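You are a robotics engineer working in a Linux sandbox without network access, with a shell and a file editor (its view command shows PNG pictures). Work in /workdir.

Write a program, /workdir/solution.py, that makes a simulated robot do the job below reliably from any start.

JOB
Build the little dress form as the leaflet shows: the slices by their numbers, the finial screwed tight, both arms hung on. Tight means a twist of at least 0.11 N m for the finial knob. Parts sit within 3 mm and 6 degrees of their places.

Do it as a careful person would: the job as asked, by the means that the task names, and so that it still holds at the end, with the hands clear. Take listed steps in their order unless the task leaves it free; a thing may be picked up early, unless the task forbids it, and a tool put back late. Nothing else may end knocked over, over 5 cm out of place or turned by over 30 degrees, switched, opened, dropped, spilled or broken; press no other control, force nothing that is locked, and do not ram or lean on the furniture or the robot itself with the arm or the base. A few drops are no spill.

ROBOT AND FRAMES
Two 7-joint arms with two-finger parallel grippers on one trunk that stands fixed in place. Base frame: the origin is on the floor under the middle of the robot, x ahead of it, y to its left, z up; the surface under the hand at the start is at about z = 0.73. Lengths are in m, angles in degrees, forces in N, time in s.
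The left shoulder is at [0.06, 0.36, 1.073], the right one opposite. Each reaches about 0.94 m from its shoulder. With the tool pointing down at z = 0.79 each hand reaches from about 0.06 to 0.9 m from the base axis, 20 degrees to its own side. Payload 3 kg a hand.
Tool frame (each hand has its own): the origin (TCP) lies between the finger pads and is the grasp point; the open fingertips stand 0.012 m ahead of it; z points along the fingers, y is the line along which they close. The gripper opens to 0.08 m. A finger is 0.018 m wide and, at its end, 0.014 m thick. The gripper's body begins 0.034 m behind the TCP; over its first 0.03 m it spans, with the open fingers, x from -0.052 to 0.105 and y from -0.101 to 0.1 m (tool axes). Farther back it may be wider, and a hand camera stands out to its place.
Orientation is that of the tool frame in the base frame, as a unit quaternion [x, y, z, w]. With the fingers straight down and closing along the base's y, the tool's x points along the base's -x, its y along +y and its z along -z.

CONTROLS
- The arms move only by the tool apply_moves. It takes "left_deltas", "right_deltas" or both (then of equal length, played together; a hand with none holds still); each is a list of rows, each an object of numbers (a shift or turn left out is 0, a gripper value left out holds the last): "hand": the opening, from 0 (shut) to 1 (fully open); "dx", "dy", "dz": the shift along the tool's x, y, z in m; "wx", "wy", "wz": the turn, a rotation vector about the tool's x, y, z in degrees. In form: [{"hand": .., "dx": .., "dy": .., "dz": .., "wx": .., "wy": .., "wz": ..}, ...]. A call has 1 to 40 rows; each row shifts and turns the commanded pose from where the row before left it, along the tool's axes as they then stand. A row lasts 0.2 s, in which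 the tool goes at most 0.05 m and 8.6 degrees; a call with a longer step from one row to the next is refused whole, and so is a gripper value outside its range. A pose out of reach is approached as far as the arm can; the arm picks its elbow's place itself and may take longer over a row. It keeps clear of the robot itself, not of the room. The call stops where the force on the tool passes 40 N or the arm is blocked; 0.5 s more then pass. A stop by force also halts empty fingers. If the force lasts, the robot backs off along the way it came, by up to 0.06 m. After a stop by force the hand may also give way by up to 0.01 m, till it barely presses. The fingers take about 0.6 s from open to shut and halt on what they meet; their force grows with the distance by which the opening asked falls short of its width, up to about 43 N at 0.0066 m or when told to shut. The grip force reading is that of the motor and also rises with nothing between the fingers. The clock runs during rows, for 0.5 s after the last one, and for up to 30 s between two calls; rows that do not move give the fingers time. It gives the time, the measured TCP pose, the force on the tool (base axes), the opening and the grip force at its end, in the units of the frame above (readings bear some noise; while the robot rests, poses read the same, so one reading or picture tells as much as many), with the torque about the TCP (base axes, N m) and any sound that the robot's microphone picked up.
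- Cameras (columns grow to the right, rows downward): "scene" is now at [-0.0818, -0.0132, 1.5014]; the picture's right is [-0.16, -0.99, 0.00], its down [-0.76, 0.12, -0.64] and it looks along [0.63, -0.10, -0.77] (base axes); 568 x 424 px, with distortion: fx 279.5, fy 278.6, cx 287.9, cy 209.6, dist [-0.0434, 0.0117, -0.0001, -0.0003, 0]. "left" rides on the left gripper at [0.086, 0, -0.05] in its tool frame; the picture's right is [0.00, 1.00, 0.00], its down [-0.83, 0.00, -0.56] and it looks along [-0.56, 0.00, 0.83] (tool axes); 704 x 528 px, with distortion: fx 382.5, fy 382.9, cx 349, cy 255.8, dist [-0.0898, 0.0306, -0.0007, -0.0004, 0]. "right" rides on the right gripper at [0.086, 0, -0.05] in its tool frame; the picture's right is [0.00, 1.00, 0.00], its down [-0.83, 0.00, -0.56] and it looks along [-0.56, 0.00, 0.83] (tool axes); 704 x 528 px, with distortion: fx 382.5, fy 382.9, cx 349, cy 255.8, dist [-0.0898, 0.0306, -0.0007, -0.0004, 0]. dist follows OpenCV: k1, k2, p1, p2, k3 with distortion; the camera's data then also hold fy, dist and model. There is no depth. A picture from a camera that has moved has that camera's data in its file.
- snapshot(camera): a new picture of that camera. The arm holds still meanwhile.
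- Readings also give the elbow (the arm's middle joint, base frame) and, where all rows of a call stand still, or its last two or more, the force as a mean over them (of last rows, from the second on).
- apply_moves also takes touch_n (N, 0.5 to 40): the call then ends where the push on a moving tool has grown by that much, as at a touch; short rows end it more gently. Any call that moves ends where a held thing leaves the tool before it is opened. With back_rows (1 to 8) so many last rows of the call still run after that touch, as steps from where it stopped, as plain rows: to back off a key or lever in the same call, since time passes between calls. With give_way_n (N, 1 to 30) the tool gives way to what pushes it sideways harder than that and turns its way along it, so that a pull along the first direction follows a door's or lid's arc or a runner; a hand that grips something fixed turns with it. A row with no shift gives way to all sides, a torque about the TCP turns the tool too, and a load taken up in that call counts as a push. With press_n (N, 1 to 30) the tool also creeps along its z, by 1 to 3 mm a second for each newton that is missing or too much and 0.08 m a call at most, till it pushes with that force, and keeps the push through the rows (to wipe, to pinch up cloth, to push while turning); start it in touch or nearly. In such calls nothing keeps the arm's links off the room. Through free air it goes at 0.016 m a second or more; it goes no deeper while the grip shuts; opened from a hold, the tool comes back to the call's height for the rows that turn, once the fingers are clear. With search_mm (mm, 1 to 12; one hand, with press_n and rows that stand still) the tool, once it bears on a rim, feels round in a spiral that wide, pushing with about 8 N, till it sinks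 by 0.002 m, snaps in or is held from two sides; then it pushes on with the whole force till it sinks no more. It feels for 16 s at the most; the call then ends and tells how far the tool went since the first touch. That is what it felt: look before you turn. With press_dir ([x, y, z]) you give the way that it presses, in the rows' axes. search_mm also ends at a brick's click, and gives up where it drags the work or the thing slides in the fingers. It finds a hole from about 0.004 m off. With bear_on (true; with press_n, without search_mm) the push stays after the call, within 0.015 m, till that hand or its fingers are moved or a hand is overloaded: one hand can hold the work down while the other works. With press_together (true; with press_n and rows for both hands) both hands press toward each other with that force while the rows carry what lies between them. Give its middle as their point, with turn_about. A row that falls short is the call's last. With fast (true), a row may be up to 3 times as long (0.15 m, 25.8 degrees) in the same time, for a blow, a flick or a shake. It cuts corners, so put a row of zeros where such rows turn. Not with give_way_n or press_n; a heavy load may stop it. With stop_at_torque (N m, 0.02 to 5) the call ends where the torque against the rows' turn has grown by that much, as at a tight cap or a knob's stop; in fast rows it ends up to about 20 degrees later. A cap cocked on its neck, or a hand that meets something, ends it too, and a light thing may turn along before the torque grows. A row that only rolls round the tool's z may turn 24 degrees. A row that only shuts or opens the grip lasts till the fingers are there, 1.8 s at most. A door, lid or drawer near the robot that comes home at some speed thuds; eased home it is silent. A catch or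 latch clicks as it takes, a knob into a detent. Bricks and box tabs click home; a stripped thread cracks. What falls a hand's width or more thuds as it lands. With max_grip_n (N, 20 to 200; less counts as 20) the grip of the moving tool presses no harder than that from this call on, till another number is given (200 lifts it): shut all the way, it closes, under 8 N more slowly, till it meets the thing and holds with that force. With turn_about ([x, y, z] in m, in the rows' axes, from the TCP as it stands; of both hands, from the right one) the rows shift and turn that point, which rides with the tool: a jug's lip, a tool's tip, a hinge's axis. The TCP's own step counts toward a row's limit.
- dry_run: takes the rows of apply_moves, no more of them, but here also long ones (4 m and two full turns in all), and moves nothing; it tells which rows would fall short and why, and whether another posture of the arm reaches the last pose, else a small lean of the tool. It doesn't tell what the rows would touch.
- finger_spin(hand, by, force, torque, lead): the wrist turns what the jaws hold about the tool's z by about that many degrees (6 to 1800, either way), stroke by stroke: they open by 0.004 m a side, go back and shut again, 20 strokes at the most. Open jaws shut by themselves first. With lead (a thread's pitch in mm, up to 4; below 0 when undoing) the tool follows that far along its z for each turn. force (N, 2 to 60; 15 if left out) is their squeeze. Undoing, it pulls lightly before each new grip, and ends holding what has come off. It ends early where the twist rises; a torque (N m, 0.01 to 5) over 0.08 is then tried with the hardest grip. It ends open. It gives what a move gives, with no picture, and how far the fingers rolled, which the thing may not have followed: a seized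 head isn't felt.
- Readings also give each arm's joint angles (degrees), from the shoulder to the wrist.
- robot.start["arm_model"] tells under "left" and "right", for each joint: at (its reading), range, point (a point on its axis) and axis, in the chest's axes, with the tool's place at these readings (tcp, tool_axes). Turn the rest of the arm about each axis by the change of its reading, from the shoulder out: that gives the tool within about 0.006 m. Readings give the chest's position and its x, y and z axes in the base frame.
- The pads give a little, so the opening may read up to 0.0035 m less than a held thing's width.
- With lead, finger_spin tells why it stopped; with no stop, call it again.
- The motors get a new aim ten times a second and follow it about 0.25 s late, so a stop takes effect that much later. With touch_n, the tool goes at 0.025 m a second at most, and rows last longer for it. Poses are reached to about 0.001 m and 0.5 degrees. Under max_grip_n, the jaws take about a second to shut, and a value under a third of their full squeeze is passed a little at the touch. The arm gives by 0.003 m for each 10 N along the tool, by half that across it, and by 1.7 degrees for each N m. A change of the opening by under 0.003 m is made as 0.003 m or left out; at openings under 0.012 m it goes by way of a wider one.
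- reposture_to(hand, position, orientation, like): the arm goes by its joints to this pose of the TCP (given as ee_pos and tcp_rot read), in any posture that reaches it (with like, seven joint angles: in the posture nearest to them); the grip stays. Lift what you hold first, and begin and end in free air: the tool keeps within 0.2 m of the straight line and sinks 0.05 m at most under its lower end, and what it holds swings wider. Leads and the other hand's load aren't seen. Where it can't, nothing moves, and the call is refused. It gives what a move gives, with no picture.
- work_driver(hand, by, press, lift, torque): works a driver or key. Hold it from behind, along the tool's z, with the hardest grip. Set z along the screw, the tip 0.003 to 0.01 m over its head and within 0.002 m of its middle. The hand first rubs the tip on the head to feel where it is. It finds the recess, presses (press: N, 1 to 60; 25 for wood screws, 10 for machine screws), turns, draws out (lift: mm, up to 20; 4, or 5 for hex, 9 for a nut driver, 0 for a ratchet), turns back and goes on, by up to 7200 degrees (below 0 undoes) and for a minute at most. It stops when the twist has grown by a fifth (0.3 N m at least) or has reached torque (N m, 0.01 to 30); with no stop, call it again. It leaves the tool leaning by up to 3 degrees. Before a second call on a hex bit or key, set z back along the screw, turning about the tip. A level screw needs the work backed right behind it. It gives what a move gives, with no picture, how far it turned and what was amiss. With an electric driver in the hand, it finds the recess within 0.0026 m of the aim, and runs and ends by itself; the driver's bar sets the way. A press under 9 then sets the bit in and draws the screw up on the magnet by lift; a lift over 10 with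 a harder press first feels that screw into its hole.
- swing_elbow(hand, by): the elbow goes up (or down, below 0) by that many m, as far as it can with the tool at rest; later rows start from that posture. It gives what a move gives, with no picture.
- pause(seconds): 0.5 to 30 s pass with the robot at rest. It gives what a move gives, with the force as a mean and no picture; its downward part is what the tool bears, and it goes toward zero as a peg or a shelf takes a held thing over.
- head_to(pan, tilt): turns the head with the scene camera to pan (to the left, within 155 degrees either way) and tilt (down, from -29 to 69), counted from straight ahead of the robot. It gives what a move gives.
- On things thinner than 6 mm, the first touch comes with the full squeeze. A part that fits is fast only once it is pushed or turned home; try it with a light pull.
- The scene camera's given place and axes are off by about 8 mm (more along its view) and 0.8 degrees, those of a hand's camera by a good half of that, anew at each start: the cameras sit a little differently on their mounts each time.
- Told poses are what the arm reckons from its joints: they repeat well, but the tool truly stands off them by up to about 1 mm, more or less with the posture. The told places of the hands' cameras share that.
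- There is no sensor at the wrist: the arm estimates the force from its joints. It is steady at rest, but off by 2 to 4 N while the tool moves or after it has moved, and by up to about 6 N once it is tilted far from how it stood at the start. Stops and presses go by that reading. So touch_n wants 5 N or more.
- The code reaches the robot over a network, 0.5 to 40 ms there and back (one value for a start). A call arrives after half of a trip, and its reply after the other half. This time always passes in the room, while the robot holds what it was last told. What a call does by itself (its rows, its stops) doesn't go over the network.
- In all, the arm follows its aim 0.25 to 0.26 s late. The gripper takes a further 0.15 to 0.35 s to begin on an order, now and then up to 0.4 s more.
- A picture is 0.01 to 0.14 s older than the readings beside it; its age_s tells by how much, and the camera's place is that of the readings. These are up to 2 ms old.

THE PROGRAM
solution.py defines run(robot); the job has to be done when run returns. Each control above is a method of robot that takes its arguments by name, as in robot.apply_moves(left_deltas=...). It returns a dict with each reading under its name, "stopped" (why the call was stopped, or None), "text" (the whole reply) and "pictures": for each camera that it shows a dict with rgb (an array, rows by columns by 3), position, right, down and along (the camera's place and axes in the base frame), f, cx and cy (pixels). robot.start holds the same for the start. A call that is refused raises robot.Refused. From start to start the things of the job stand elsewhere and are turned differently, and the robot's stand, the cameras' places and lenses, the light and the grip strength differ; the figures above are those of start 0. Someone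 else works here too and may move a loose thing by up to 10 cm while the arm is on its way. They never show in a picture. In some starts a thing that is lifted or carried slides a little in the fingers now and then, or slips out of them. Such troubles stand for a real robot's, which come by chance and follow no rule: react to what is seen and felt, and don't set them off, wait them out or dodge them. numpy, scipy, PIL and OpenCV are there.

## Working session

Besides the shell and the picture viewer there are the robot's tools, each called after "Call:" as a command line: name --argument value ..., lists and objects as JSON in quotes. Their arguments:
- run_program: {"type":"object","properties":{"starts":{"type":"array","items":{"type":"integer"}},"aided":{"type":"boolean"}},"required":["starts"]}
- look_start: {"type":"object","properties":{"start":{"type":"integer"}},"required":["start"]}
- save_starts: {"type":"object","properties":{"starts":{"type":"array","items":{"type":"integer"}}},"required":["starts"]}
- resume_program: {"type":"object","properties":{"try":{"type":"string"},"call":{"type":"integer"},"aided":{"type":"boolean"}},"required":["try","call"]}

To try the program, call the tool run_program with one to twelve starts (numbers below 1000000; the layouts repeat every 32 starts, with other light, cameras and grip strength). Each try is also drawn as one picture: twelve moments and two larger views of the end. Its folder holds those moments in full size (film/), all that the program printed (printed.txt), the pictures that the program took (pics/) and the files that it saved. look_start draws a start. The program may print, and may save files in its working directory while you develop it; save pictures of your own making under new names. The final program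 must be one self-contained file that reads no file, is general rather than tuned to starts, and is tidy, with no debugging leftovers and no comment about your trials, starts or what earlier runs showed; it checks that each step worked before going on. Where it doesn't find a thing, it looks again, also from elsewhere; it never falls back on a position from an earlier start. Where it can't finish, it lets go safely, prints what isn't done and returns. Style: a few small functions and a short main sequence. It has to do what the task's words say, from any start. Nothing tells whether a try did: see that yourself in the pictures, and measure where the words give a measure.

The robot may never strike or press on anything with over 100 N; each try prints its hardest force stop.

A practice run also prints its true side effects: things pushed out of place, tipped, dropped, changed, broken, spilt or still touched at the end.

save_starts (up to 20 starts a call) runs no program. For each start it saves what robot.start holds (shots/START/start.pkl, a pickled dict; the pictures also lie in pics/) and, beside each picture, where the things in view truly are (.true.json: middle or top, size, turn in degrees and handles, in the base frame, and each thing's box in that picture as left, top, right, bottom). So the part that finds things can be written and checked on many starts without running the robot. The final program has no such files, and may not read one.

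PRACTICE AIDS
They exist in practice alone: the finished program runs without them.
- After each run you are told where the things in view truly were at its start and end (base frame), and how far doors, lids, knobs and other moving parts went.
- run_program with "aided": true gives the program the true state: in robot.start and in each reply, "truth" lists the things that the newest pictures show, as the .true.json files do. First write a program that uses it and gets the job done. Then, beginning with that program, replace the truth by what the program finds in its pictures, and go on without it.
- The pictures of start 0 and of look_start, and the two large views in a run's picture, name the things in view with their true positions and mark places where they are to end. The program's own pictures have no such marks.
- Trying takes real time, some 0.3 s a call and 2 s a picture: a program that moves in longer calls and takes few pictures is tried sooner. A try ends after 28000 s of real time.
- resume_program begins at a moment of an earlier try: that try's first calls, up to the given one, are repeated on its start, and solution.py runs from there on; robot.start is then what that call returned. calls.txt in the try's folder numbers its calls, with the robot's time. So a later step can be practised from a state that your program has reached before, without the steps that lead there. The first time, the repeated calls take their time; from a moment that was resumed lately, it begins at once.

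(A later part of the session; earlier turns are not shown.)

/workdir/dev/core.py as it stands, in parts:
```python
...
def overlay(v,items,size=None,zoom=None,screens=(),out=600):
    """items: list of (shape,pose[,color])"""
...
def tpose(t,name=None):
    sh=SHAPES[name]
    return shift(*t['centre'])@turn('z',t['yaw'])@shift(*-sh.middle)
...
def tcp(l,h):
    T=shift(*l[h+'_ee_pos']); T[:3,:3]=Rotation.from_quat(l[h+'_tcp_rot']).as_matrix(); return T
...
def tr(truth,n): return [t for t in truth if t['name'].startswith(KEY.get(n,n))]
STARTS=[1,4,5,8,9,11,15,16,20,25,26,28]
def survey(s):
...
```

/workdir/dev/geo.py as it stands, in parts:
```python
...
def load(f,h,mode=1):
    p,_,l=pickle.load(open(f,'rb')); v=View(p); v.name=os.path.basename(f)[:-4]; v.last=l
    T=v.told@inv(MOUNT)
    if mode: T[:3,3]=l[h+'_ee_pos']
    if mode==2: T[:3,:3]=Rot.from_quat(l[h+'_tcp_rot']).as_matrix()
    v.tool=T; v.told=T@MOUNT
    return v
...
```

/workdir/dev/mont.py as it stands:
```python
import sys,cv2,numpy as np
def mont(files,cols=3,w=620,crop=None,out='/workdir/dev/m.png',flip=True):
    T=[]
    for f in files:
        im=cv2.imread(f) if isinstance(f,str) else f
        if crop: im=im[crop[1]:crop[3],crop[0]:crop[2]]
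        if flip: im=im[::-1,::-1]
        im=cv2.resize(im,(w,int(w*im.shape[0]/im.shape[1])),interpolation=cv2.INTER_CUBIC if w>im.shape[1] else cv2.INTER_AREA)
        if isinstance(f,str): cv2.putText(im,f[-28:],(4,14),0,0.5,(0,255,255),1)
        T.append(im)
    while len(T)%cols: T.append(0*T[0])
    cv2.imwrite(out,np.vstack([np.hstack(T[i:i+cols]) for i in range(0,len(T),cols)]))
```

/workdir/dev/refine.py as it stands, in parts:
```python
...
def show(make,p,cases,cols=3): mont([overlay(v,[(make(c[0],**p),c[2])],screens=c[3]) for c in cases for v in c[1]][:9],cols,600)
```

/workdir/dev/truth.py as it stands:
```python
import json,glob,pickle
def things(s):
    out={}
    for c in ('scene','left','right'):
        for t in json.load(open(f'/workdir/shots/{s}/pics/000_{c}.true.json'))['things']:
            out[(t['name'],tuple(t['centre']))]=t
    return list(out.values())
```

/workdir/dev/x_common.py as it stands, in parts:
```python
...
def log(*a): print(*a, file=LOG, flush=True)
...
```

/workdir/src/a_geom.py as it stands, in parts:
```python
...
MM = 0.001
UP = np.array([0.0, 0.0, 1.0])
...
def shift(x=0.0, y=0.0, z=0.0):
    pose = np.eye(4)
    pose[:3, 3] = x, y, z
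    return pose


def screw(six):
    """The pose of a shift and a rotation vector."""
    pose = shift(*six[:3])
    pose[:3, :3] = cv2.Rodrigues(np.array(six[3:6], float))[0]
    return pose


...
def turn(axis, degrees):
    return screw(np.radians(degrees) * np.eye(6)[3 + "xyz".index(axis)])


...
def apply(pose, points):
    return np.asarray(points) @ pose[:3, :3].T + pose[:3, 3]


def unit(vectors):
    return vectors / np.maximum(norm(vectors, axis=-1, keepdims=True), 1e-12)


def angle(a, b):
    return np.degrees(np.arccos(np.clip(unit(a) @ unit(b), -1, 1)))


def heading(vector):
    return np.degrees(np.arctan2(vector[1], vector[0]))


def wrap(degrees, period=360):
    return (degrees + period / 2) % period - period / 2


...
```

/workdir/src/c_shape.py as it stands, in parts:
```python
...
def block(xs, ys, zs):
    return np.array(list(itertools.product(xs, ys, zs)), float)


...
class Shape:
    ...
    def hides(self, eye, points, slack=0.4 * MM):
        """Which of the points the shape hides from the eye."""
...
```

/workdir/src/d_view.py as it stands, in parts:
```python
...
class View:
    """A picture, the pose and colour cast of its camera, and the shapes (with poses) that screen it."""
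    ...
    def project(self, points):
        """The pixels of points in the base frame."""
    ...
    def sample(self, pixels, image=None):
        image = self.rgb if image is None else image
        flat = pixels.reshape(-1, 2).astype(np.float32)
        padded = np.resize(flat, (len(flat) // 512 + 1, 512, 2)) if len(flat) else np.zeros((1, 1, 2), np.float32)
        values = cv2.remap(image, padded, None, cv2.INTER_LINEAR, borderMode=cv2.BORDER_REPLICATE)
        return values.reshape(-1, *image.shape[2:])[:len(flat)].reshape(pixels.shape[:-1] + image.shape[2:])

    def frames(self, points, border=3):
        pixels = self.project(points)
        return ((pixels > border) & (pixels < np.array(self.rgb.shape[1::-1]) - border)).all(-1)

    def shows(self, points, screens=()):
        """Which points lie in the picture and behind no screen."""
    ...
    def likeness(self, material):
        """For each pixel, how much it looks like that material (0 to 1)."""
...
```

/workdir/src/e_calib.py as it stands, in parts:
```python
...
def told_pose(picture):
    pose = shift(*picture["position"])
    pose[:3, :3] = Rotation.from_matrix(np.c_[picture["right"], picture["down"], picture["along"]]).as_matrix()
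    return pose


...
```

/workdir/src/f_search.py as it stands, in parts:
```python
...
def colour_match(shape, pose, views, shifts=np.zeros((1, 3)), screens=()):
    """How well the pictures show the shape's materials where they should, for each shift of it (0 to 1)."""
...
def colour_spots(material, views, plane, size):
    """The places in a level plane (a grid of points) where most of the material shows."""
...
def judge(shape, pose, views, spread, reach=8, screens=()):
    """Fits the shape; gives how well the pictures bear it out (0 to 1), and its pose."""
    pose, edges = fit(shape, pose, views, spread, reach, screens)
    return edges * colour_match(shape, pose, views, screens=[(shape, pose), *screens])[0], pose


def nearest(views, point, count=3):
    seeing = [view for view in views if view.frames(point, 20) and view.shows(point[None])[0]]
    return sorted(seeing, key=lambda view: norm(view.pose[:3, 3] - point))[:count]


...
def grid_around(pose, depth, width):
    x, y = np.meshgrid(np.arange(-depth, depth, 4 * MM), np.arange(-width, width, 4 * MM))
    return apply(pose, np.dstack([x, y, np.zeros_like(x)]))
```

View /workdir/dev/m.png

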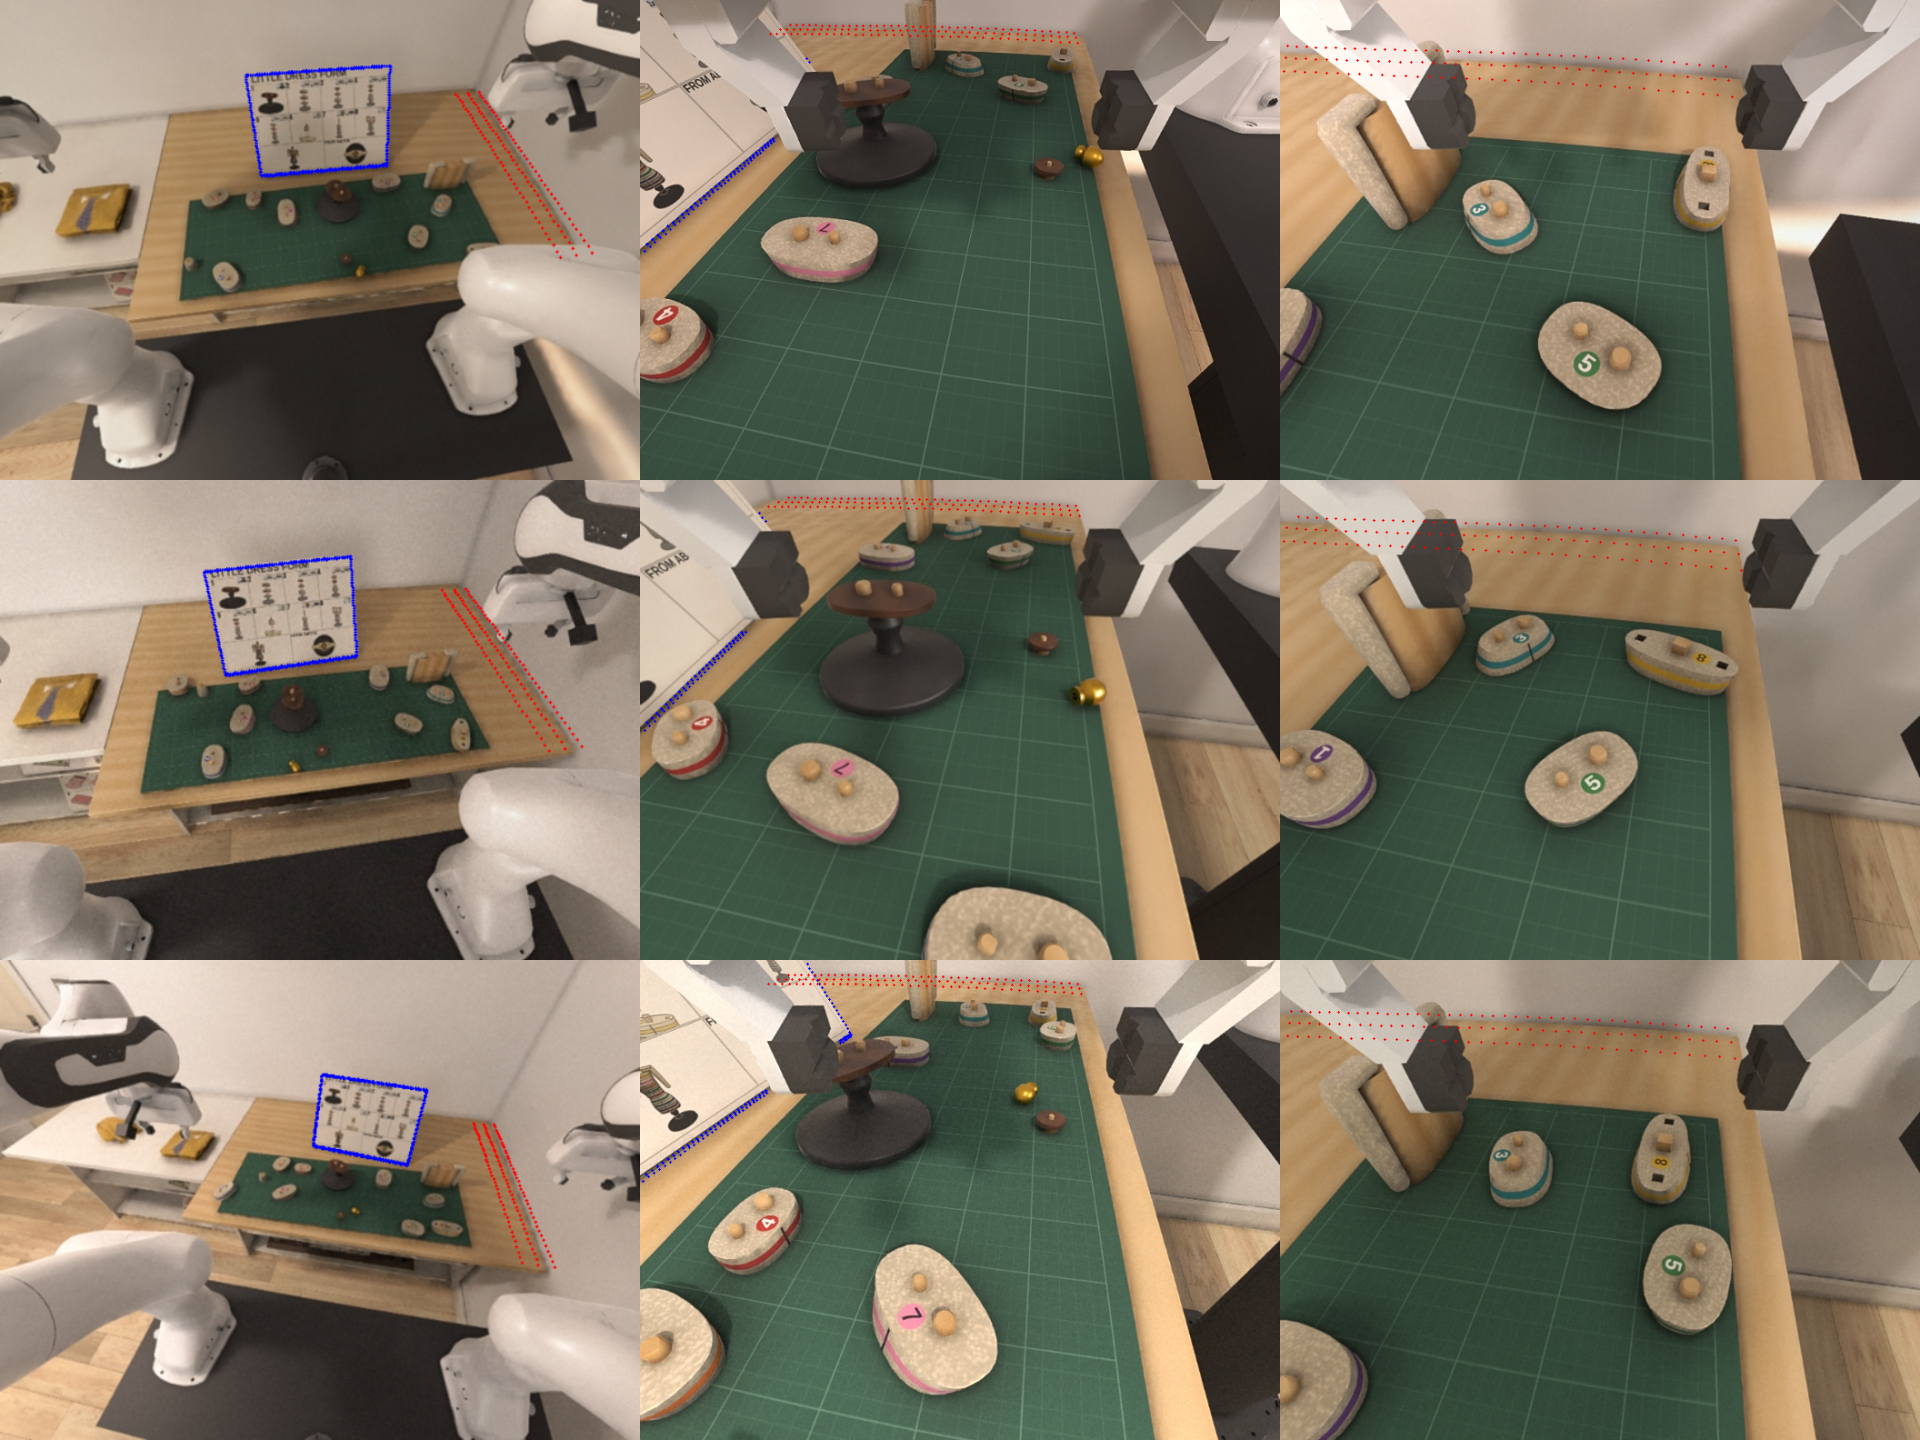

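```bash
cd /workdir/dev; cat > t12.py <<'E'
from core import *
I=[]
for n in ['arm_u1','arm_u2','arm_u3','formk_u1','formk_u2','formk_u3']:
    d=pickle.load(open('../runs/005_start0/%s.pkl'%n,'rb'))
    pic=d[0]; l=d[-1]
    v=View(pic,told_pose(pic)); T=tcp(l,'right') 
    if norm(told_pose(pic)[:3,3]-T[:3,3])<0.105 and abs(norm(told_pose(pic)[:3,3]-T[:3,3])-0.0995)<0.002: T=tcp(l,'left')
    im=pic['rgb'][...,::-1].copy()
    for b,c in ((block((-33,33),(-104,104),(-34,-110)),(0,0,255)),(block((-52,105),(-35,35),(-34,-110)),(0,255,0))):
        p=v.project(apply(T,b*MM)).astype(int)
        for i in range(8):
            for k in (1,2,4):
                if not i&k: cv2.line(im,tuple(p[i].tolist()),tuple(p[i|k].tolist()),c,1)
    I.append(im)
mont(I,3,620)
E
python3 t12.py
```

```text
(no output)
```

View /workdir/dev/m.png

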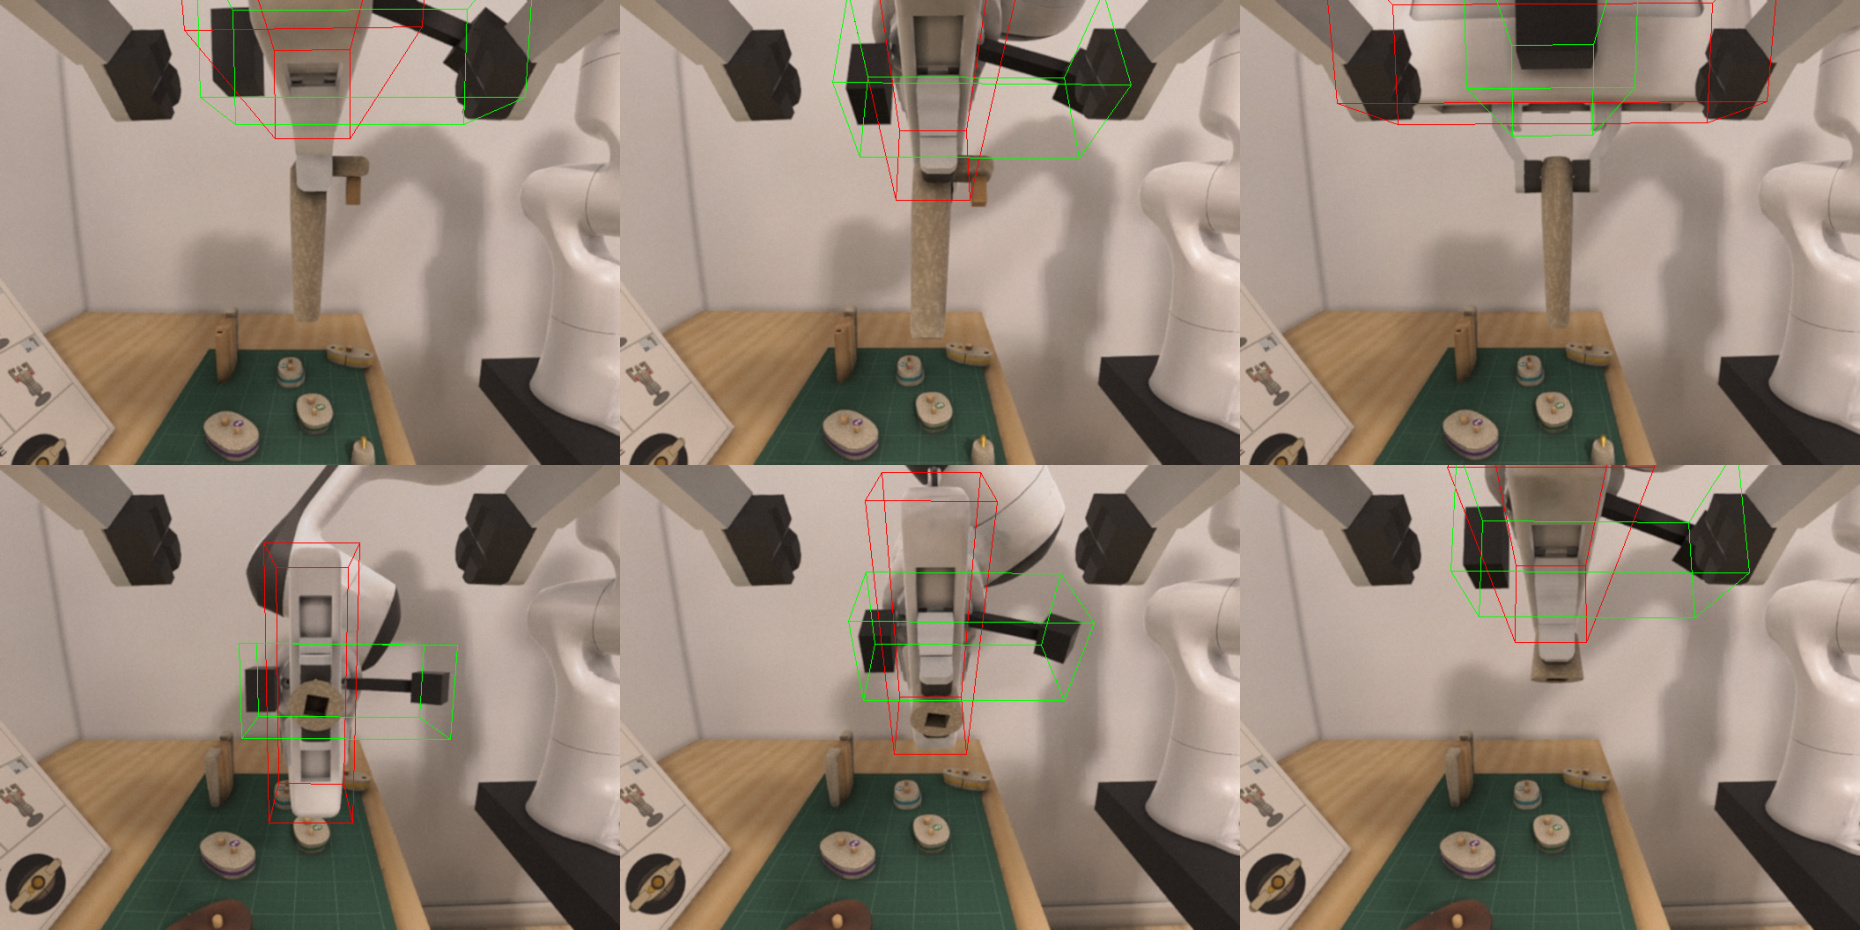

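```bash
cd /workdir/dev; cat > t13.py <<'E'
from core import *
I=[]
for s,n in [(1,'hem'),(5,'rib'),(8,'waist'),(11,'belly'),(28,'belly'),(26,'hip'),(15,'stand'),(11,'neck'),(8,'neck')]:
    sv,V,B,truth=survey(s); t=tr(truth,n)[0]; sh=SHAPES[n]; P=tpose(t,n); key=KINDS[n][0]
    marks=sh.points[(sh.materials==key)&(sh.normals[:,2]>0.6)]; mark=marks.mean(0)
    sp=colour_spots(key,V,grid_around(B@shift(.02),.26,.58)+mark[2]*UP,max(3*MM,marks.std(0).mean()))
    print(s,n,'mark',mark*1e3,len(marks),'tilt',t['tilt'],'spots',[tuple((apply(inv(P),p)[:2]*1e3).round().astype(int).tolist()) for p in sp],'match',colour_match(sh,P,nearest(V,P[:3,3],2)), judge(sh,P,nearest(V,P[:3,3]),(6,6,4,6,6,10),10)[0])
    for v in nearest(V,P[:3,3],2):
        I.append(overlay(v,[(sh,P)],out=300)); w=View.__new__(View); w.__dict__=dict(v.__dict__); w.rgb=np.dstack([v.likeness(key),v.likeness('linen')*.5,v.likeness('wood')])*255; I.append(overlay(w,[(sh,P)],out=300))
mont(I,6,300)
E
python3 t13.py
```

```text
1 hem mark [ -0.67 -10.14  18.2 ] 39 tilt 0 spots [(11, -34)] match [0.8] 0.76682365
5 rib mark [  0.16 -10.02  18.83] 35 tilt 13 spots [(-35, 18), (-735, 271), (-772, 261), (-435, 133)] match [0.36] 0.34414327
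8 waist mark [ 2.38 -9.19 18.5 ] 37 tilt 0 spots [(-7, -29), (50, -22)] match [0.74] 0.6894099
11 belly mark [ -0.01 -10.05  18.83] 35 tilt 0 spots [(1, -30), (-30, -28)] match [0.68] 0.630453
28 belly mark [ -0.01 -10.05  18.83] 35 tilt 0 spots [(37, -16)] match [0.73] 0.6748858
26 hip mark [-3.12 -9.44 18.35] 38 tilt 14 spots [(-22, 25), (-1, -13)] match [0.51] 0.16574812
15 stand mark [-0.13  1.31 75.  ] 690 tilt 0 spots [(-24, -1), (-140, -34), (-232, -258), (-140, -86), (-231, -298), (-229, 54)] match [0.83] 0.6330271
11 neck mark [-0.24  0.85 39.8 ] 3 tilt 0 spots [(-229, 163), (76, 426), (247, 22), (-627, 331), (-631, 312), (-580, 348)] match [0.72] 0.6511442
8 neck mark [-0.24  0.85 39.8 ] 3 tilt 97 spots [(44, 421), (22, 796), (-315, 600), (-192, -56), (-156, -67), (-220, -69)] match [0.14] 0.05624819
```

View /workdir/dev/m.png

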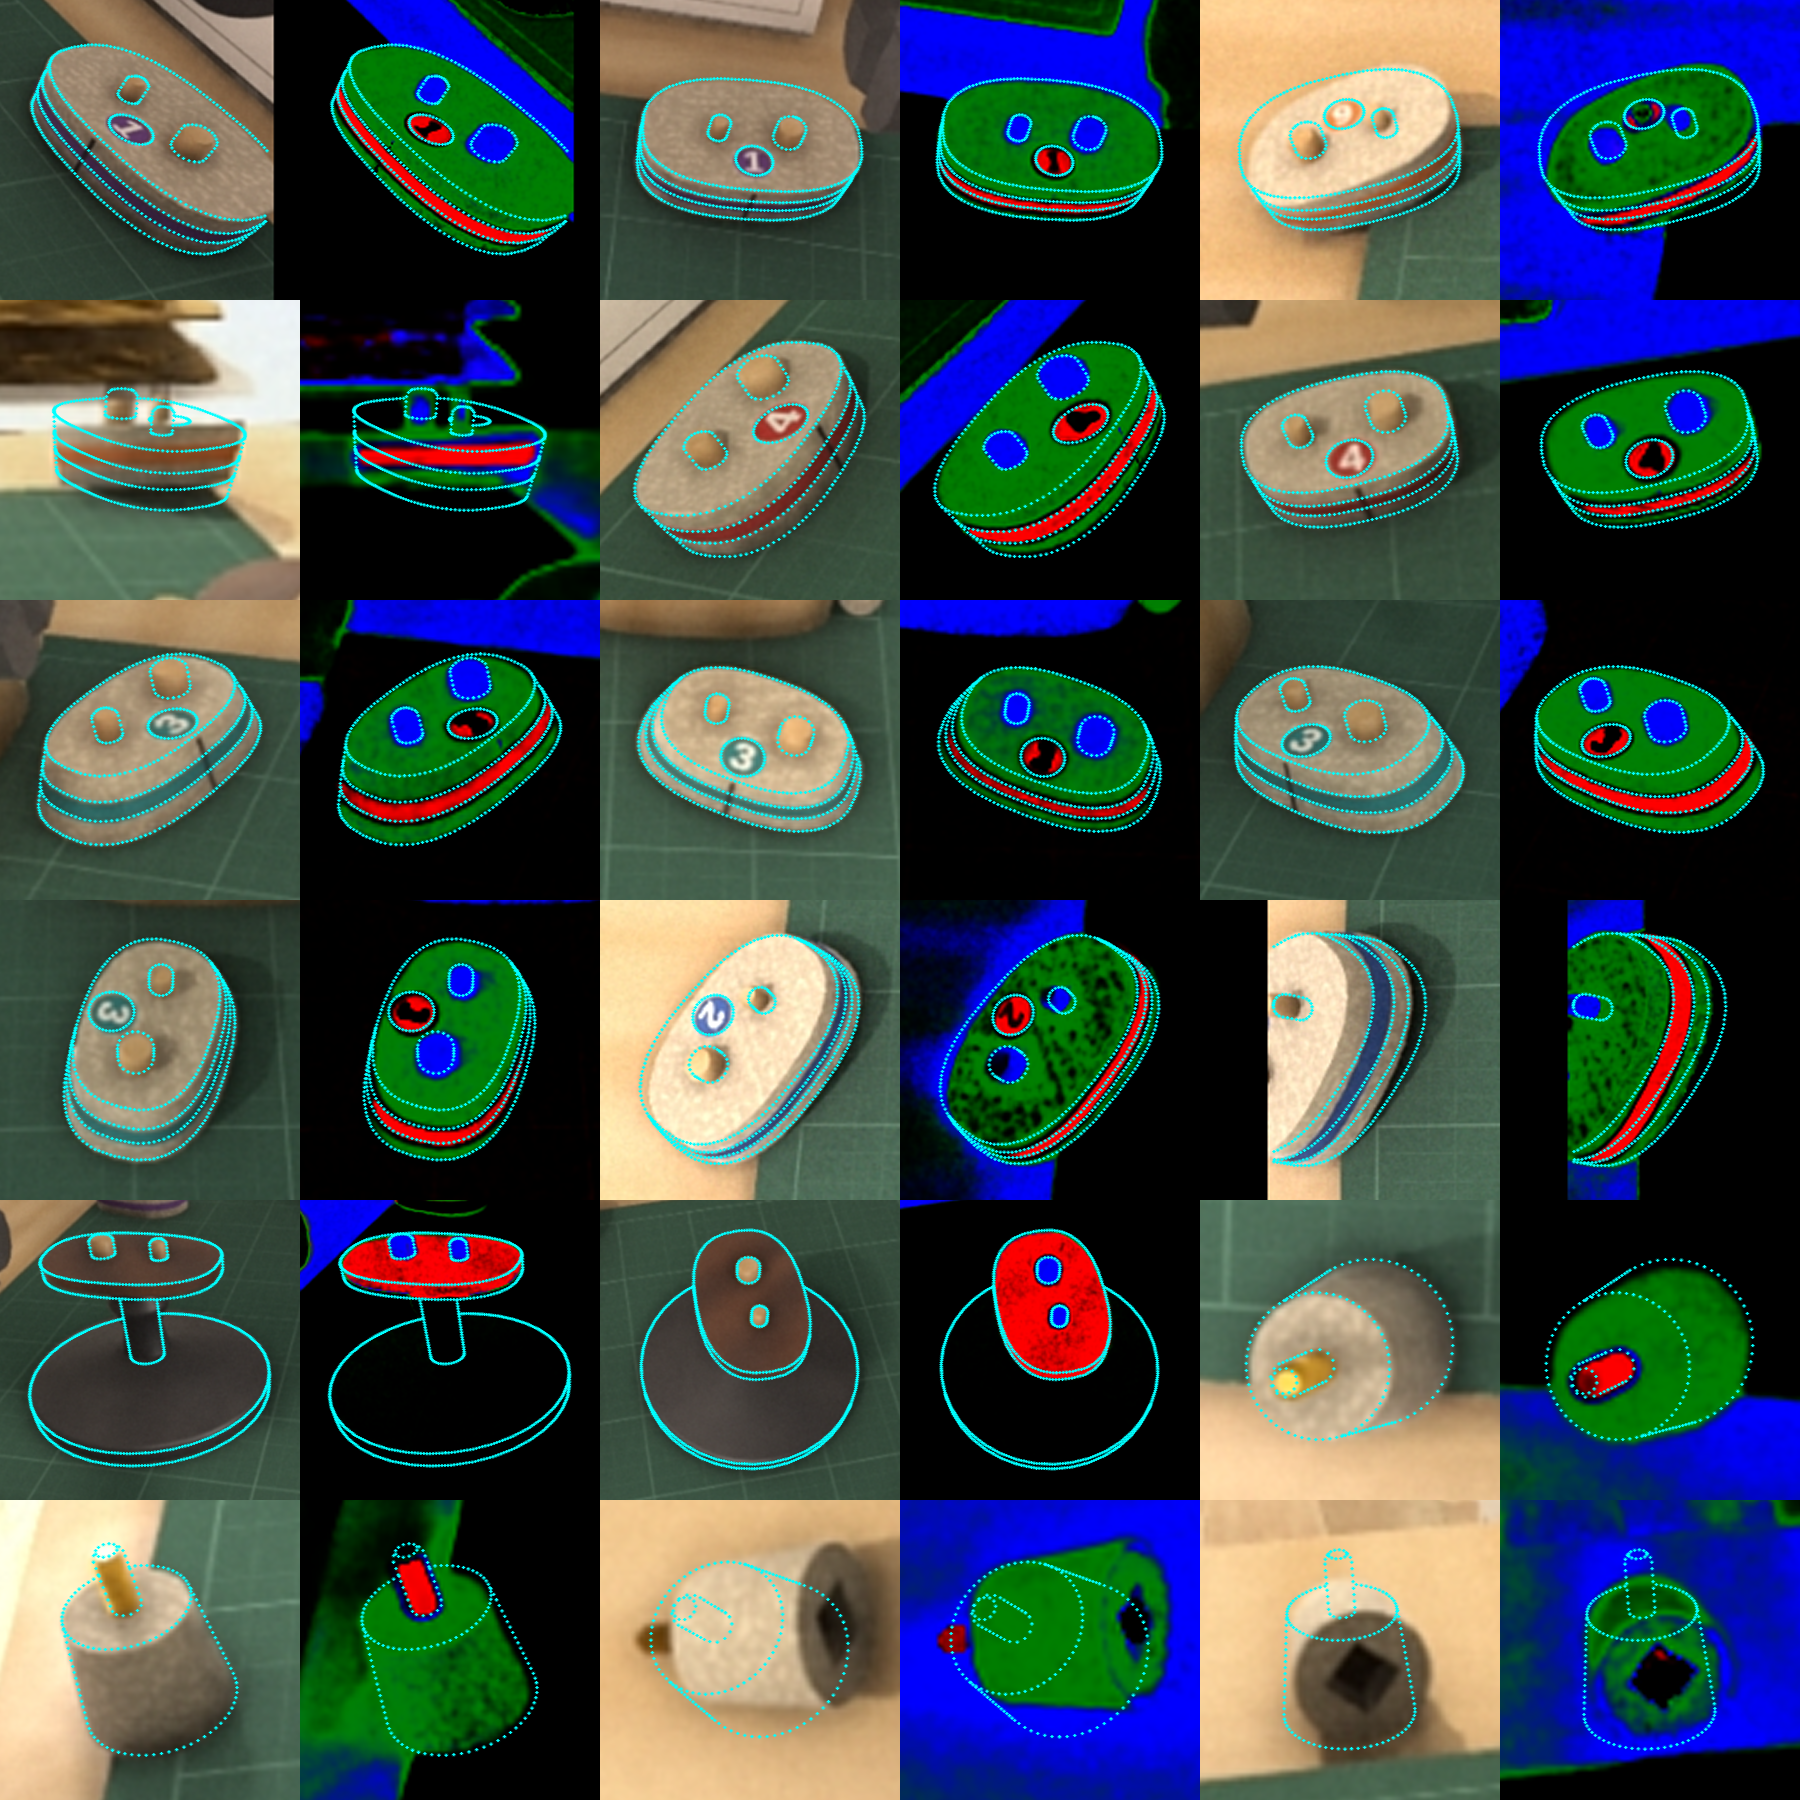

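```bash
cd /workdir/dev; python3 - <<'E'
from core import *
from truth import things
for s in range(32):
    T=things(s); b=tr(T,'board')[0]
    for t in tr(T,'finial'): print(s,t['tilt'],t['centre'][2],t['yaw'],np.round((np.array(t['centre'])-b['centre'])[:2],2),end=' | ')
E
cat > /workdir/src/f_search.py <<'E'


# ---------------------------------------------------------------- finding parts

# For each kind of part: the materials that give it away, the main one first, and the ways it can lie.
UPRIGHT, UPSIDE_DOWN = np.eye(4), turn("x", 180)
KINDS = {name: (("linen", colour), [UPRIGHT]) for name, colour in SLICES.items()}
KINDS.update(stand=(("walnut",), [UPRIGHT]), disc=(("walnut",), [UPRIGHT]),
             neck=(("linen", "brass"), [UPRIGHT, turn("y", 97)]), finial=(("brass",), [turn("y", 84), UPRIGHT]),
             arm=(("linen",), [turn("x", 90), turn("x", -90)]))
ROUND = ("neck", "disc", "finial")


def settled(shape, pose, board):
    """The pose lowered onto the board or the table; over the board's edge the shape leans."""
    pose = inv(board) @ pose
    pose = shift(z=-apply(pose, shape.corners)[:, 2].min()) @ pose
    points, middle, (bottom, half) = apply(pose, shape.corners), apply(pose, shape.middle), SHAPES["board"].box
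    axis = np.argmax(abs(middle[:2]) - half[:2])
    outward = np.eye(3)[axis] * np.sign(middle[axis])
    overhang = points[points[:, 2] < MM] @ outward - half[axis]
    if overhang.min() > 0:
        return board @ shift(z=bottom[2]) @ pose
    if abs(middle[axis]) > half[axis]:
        lean = np.arcsin(-bottom[2] / max(overhang.max(), 25 * MM)) * np.cross(UP, outward)
        pose = screw(np.r_[outward * half[axis], lean]) @ shift(*-outward * half[axis]) @ pose
    return board @ pose


def colour_match(kind, pose, views, shifts=np.zeros((1, 3)), screens=()):
    """How well the pictures show a part's materials on it and not around it, for each shift of it (0 to 1)."""
    shape, found, around = SHAPES[kind], {}, [np.zeros((len(shifts), 1))]
    points, normals = apply(pose, shape.points), shape.normals @ pose[:3, :3].T
    for view in views:
        def likeness(chosen, material):
            chosen = chosen[::len(chosen) // 30 + 1]
            chosen = chosen[view.shows(chosen, screens)]
            return view.sample(view.project(chosen + shifts[:, None]), view.likeness(material))

        facing = (normals * unit(view.pose[:3, 3] - points)).sum(1)
        for material in np.unique(shape.materials[facing > 0.35]):
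            found.setdefault(material, []).append(likeness(points[(facing > 0.35) & (shape.materials == material)], material))
        halo = (points + 3 * MM * normals)[abs(facing) < 0.2]
        beyond = apply(inv(pose), 3 * halo - 2 * view.pose[:3, 3])
        around.append(likeness(halo[~shape.hides(inv(pose)[:3] @ view.pose[:, 3], beyond)], KINDS[kind][0][0]))
    means = [values.mean(1) + 0.03 for values in map(np.hstack, found.values()) if values.shape[1] > 2]
    return np.exp(np.log(means).mean(0)) * (1 - 0.6 * np.hstack(around).mean(1)) if means else np.zeros(len(shifts))


def colour_spots(kind, rest, views, area):
    """The places in an area (a grid of points) above which the most of a part's materials show."""
    shape, votes = SHAPES[kind], 1
    points = apply(shift(z=-apply(rest, shape.corners)[:, 2].min()) @ rest, shape.points - shape.middle * (1, 1, 0))
    for material in KINDS[kind][0]:
        own = points[(shape.materials == material) & (shape.normals @ rest[2, :3] > -0.3)]
        plane, total, count = area + own[:, 2].mean() * UP, 0, 0.3
        for view in views:
            weight = view.frames(plane) * (0.3 / norm(plane - view.pose[:3, 3], axis=2)).clip(0, 1) ** 3
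            total, count = total + weight * view.sample(view.project(plane), view.likeness(material)), count + weight
        size = max(6 * MM, 0.8 * own[:, :2].std(0).mean()) / norm(area[0, 1] - area[0, 0])
        votes = votes * cv2.GaussianBlur(total / count, (0, 0), size)
    peaks = (votes == cv2.dilate(votes, np.ones((9, 9)))) & (votes > max(0.05 * votes.max(), 1e-3))
    return area[peaks][np.argsort(-votes[peaks])[:5]]


def judge(kind, pose, views, spread, reach=8, screens=()):
    """Fits a part to the pictures; gives how well they bear it out (0 to 1), and its pose."""
    pose, edges = fit(SHAPES[kind], pose, views, spread, reach, screens)
    return edges * colour_match(kind, pose, views, screens=[(SHAPES[kind], pose), *screens])[0], pose


def nearest(views, point, count=3):
    seeing = [view for view in views if view.frames(point, 20) and view.shows(point[None])[0]]
    return sorted(seeing, key=lambda view: norm(view.pose[:3, 3] - point))[:count]


def search(kind, views, area, board):
    """Looks for a part that lies within an area (a grid of points); gives its rating and pose."""
    shape, guesses = SHAPES[kind], []
    shifts = block(*[np.arange(-5, 6)] * 2, (0,)) * max(2 * MM, shape.radius / 20)
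    for rest in KINDS[kind][1]:
        for spot in colour_spots(kind, rest, views, area):
            close, turned = nearest(views, spot + 0.02 * UP, 2), []
            for yaw in (0,) if kind in ROUND and rest[2, 2] > 0.9 else range(0, 360, 15):
                pose = shift(*spot) @ turn("z", yaw) @ rest @ shift(*-shape.middle)
                match = colour_match(kind, settled(shape, pose, board), close, shifts)
                turned.append((match.max(), settled(shape, shift(*shifts[match.argmax()]) @ pose, board)))
            crests = maximum_filter1d([match for match, _ in turned], 5, mode="wrap")
            guesses += [guess for guess, crest in zip(turned, crests) if guess[0] == crest]
    guesses = sorted(guesses, key=lambda guess: -guess[0])[:6]
    return max((judge(kind, pose, nearest(views, apply(pose, shape.middle)), (6, 6, 4, 6, 6, 10), 10)
                for match, pose in guesses if match > max(0.12, 0.6 * guesses[0][0])),
               key=lambda result: result[0], default=(0.0, None))


def grid_around(pose, depth, width):
    x, y = np.meshgrid(np.arange(-depth, depth, 4 * MM), np.arange(-width, width, 4 * MM))
    return apply(pose, np.dstack([x, y, np.zeros_like(x)]))
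E
cat > t10.py <<'E'
from core import *
import core
J=core.judge; log=[]
def judge2(*a,**k):
    r=J(*a,**k); log.append(r); return r
core.judge=judge2
for s in [int(a) for a in sys.argv[1:]] or STARTS:
    sv,V,B,truth=survey(s); t0=time.time(); o=[]
    for n in list(SLICES)+['stand','neck','disc','finial']:
        t=tr(truth,n)[0]; log.clear(); q,P=search(n,V,grid_around(B@shift(.02),.26,.58),B)
        if P is None: o.append(n+' NONE'); continue
        e=(apply(P,SHAPES[n].middle)-t['centre'])*1e3; ey=wrap(heading(P[:3,0])-t['yaw']) if n not in ROUND else 0; et=angle(P[:3,2],UP)-t['tilt']
        sec=max([r[0] for r in log if norm(apply(r[1],SHAPES[n].middle)-apply(P,SHAPES[n].middle))>.015 or angle(r[1][:3,2 if n in ROUND else 0],P[:3,2 if n in ROUND else 0])>25],default=0)
        o.append('%s %.2f%s'%(n[:4],q,'/%.2f'%sec if sec>.5*q else '')+(' BAD %s %.0f %.0f'%(e.round(1),ey,et) if norm(e)>2 or abs(ey)>2 or abs(et)>4 else ''))
    print(s,'%.0fs'%(time.time()-t0),' | '.join(o),flush=True)
E
(python3 t10.py 1 4 5 8 9 11 > o1.txt 2>&1 &  python3 t10.py 15 16 20 25 26 28 > o2.txt 2>&1; wait; cat o1.txt o2.txt)
```

```text
0 78 0.741 -176.0 [-0.19  0.1 ] | 1 90 0.75 -32.0 [-0.16 -0.03] | 2 90 0.75 -108.0 [-0.16 -0.04] | 3 90 0.75 134.0 [ 0.   -0.12] | 4 90 0.75 88.0 [-0.12  0.22] | 5 90 0.75 11.0 [ 0.02 -0.15] | 6 90 0.75 102.0 [0.14 0.06] | 7 90 0.75 -179.0 [-0.08  0.08] | 8 90 0.75 -129.0 [-0.14  0.05] | 9 90 0.75 -162.0 [0.01 0.12] | 10 90 0.75 52.0 [-0.13  0.07] | 11 90 0.75 79.0 [-0.02  0.14] | 12 90 0.75 -43.0 [-0.16 -0.02] | 13 90 0.75 148.0 [ 0.02 -0.15] | 14 90 0.75 136.0 [-0.08 -0.07] | 15 90 0.75 25.0 [-0.15  0.07] | 16 90 0.741 172.0 [ 0.27 -0.26] | 17 90 0.75 -134.0 [-0.14  0.22] | 18 90 0.75 -160.0 [-0.13  0.2 ] | 19 90 0.75 123.0 [ 0.12 -0.11] | 20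 90 0.75 -158.0 [ 0.15 -0.03] | 21 90 0.75 113.0 [-0.03 -0.18] | 22 90 0.75 169.0 [-0.15 -0.13] | 23 90 0.75 -1.0 [-0.13 -0.08] | 24 90 0.75 -3.0 [0.12 0.05] | 25 90 0.741 -25.0 [0.19 0.11] | 26 90 0.75 -110.0 [-0.09 -0.05] | 27 90 0.75 -154.0 [-0.15  0.05] | 28 90 0.75 -61.0 [-0.06 -0.13] | 29 90 0.75 -96.0 [0.1  0.15] | 30 90 0.75 16.0 [-0.14  0.14] | 31 90 0.75 94.0 [-0.16  0.1 ] | 1 16s hem 0.44/0.23 | hip 0.75/0.48 | bell 0.27 BAD [-0.7  2.2 -2. ] -3 10 | wais 0.28/0.20 BAD [-0.9  0.2 -2.3] 0 8 | midr 0.68 | rib 0.69/0.36 | bust 0.73 | shou 0.53 | stan 0.60/0.48 | neck 0.67 | disc 0.66 | fini 0.49/0.38 BAD [-1.9  1.4 -1.1] 0 -88
4 14s hem 0.77/0.43 | hip 0.15/0.11 BAD [ 11.8 -14.5   1. ] -83 7 | bell 0.63/0.42 | wais 0.48/0.27 BAD [-0.4  0.9 -0. ] 180 1 | midr 0.62 | rib 0.64 | bust 0.80 | shou 0.56/0.39 | stan 0.60/0.54 | neck 0.67 | disc 0.68 | fini 0.62 BAD [-0.2 -1.5 -1.5] 0 -85
5 15s hem 0.80/0.53 | hip 0.18/0.11 BAD [ 10.5 -13.4  -2.2] 110 3 | bell 0.15/0.09 BAD [-17.9   8.2   0.7] 89 3 | wais 0.28/0.22 BAD [-2.3 -0.5  0. ] -9 5 | midr 0.68 | rib 0.58/0.35 | bust 0.79 | shou 0.53/0.38 | stan 0.61/0.57 BAD [-0.5  0.3  2. ] -1 0 | neck 0.70 | disc 0.59 | fini 0.71
8 16s hem 0.77/0.52 | hip 0.63 | bell 0.64 | wais 0.69/0.45 | midr 0.61 | rib 0.68 | bust 0.79 | shou 0.51/0.35 | stan 0.59/0.52 | neck 0.18/0.10 BAD [ -39.6 -807.3    7.9] 0 -14 | disc 0.70 | fini 0.79/0.59
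9 13s hem 0.79/0.45 | hip 0.66/0.43 | bell 0.15/0.11 BAD [-6.1  8.2  2.2] -41 3 | wais 0.28/0.14 BAD [ 1.4  0.3 -1.3] 4 12 | midr 0.62 | rib 0.53/0.31 BAD [1.8 0.9 0.4] 1 1 | bust 0.76 | shou 0.49/0.34 | stan 0.56/0.53 | neck 0.76 BAD [1.3 1.  1.2] 0 1 | disc 0.60 | fini 0.57/0.39 BAD [ 3.7  0.9 -0.6] 0 -82
11 16s hem 0.72 | hip 0.18/0.12 BAD [ 11.5 -14.8   1.8] -75 7 | bell 0.63/0.41 | wais 0.17/0.11 BAD [-8.4 -5.6 -0. ] -58 2 | midr 0.65 | rib 0.59 | bust 0.73 | shou 0.48 | stan 0.56/0.47 | neck 0.58 | disc 0.56 | fini 0.49/0.37
15 17s hem 0.37/0.19 BAD [-1.8 -0.3 -1.3] -0 7 | hip 0.71/0.38 | bell 0.43/0.22 BAD [-2.2 -0.2 -0.7] -179 1 | wais 0.24/0.18 BAD [-0.1  0.2 -2.8] -0 9 | midr 0.65 | rib 0.21/0.14 BAD [-0.9 -0.4 -2.9] -2 -3 | bust 0.83 | shou 0.53/0.38 | stan 0.66/0.52 | neck 0.59 | disc 0.67 | fini 0.51/0.40 BAD [-3.3 -1.8 -2. ] 0 -81
16 14s hem 0.22/0.20 BAD [-2.1 -0.4 -0.3] 177 3 | hip 0.72/0.46 | bell 0.25/0.19 BAD [-3.9  1.2 -1.8] -18 4 | wais 0.69/0.43 | midr 0.69 | rib 0.15/0.14 BAD [-12.5  -5.9   0.9] 68 3 | bust 0.77 | shou 0.56/0.40 | stan 0.67/0.52 | neck 0.55 | disc 0.71 | fini 0.54/0.43 BAD [ 0.5 -0.6 -0.1] 0 -6
20 16s hem 0.33/0.32 BAD [ 0.7  1.  -1.7] 176 4 | hip 0.64/0.43 | bell 0.66/0.35 | wais 0.61/0.45 | midr 0.67 | rib 0.16/0.16 BAD [-3.3  0.7 -1.4] 179 -5 | bust 0.73 | shou 0.51 | stan 0.60/0.54 BAD [-1.6 -0.3  1.4] 0 0 | neck 0.77 | disc 0.29 BAD [-1.3 -4.5 -4.7] 0 2 | fini 0.46/0.44 BAD [-3.4  0.8  2.8] 0 -19
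25 13s hem 0.18/0.11 BAD [-13.4 -12.8   2.1] -67 6 | hip 0.15/0.11 BAD [-13.8 -15.4  -1.1] -100 2 | bell 0.70 | wais 0.56/0.49 | midr 0.66 | rib 0.66 | bust 0.79 | shou 0.49/0.35 | stan 0.67/0.53 | neck 0.70 | disc 0.29 BAD [-0.   4.6 -6. ] 0 2 | fini 0.62/0.40
26 15s hem 0.20/0.15 BAD [-6.7 15.6  1.3] -119 2 | hip 0.54/0.43 | bell 0.34 BAD [ 1.1 -0.6 -2.5] -4 10 | wais 0.69/0.47 | midr 0.66 | rib 0.70 | bust 0.76 | shou 0.51/0.34 | stan 0.61/0.45 | neck 0.65 | disc 0.62 | fini 0.49/0.45 BAD [1.  0.1 0.8] 0 -86
28 17s hem 0.73/0.44 | hip 0.26 BAD [-1.9 -4.3  0. ] 16 2 | bell 0.67/0.42 | wais 0.21/0.19 BAD [-9.2 -3.   0.7] -47 1 | midr 0.64 | rib 0.16/0.09 BAD [  6.8 -11.    0.6] 92 2 | bust 0.78 | shou 0.50 | stan 0.56 | neck 0.62 | disc 0.61 | fini 0.57/0.36 BAD [-1.3  1.  -1.8] 0 -87
```

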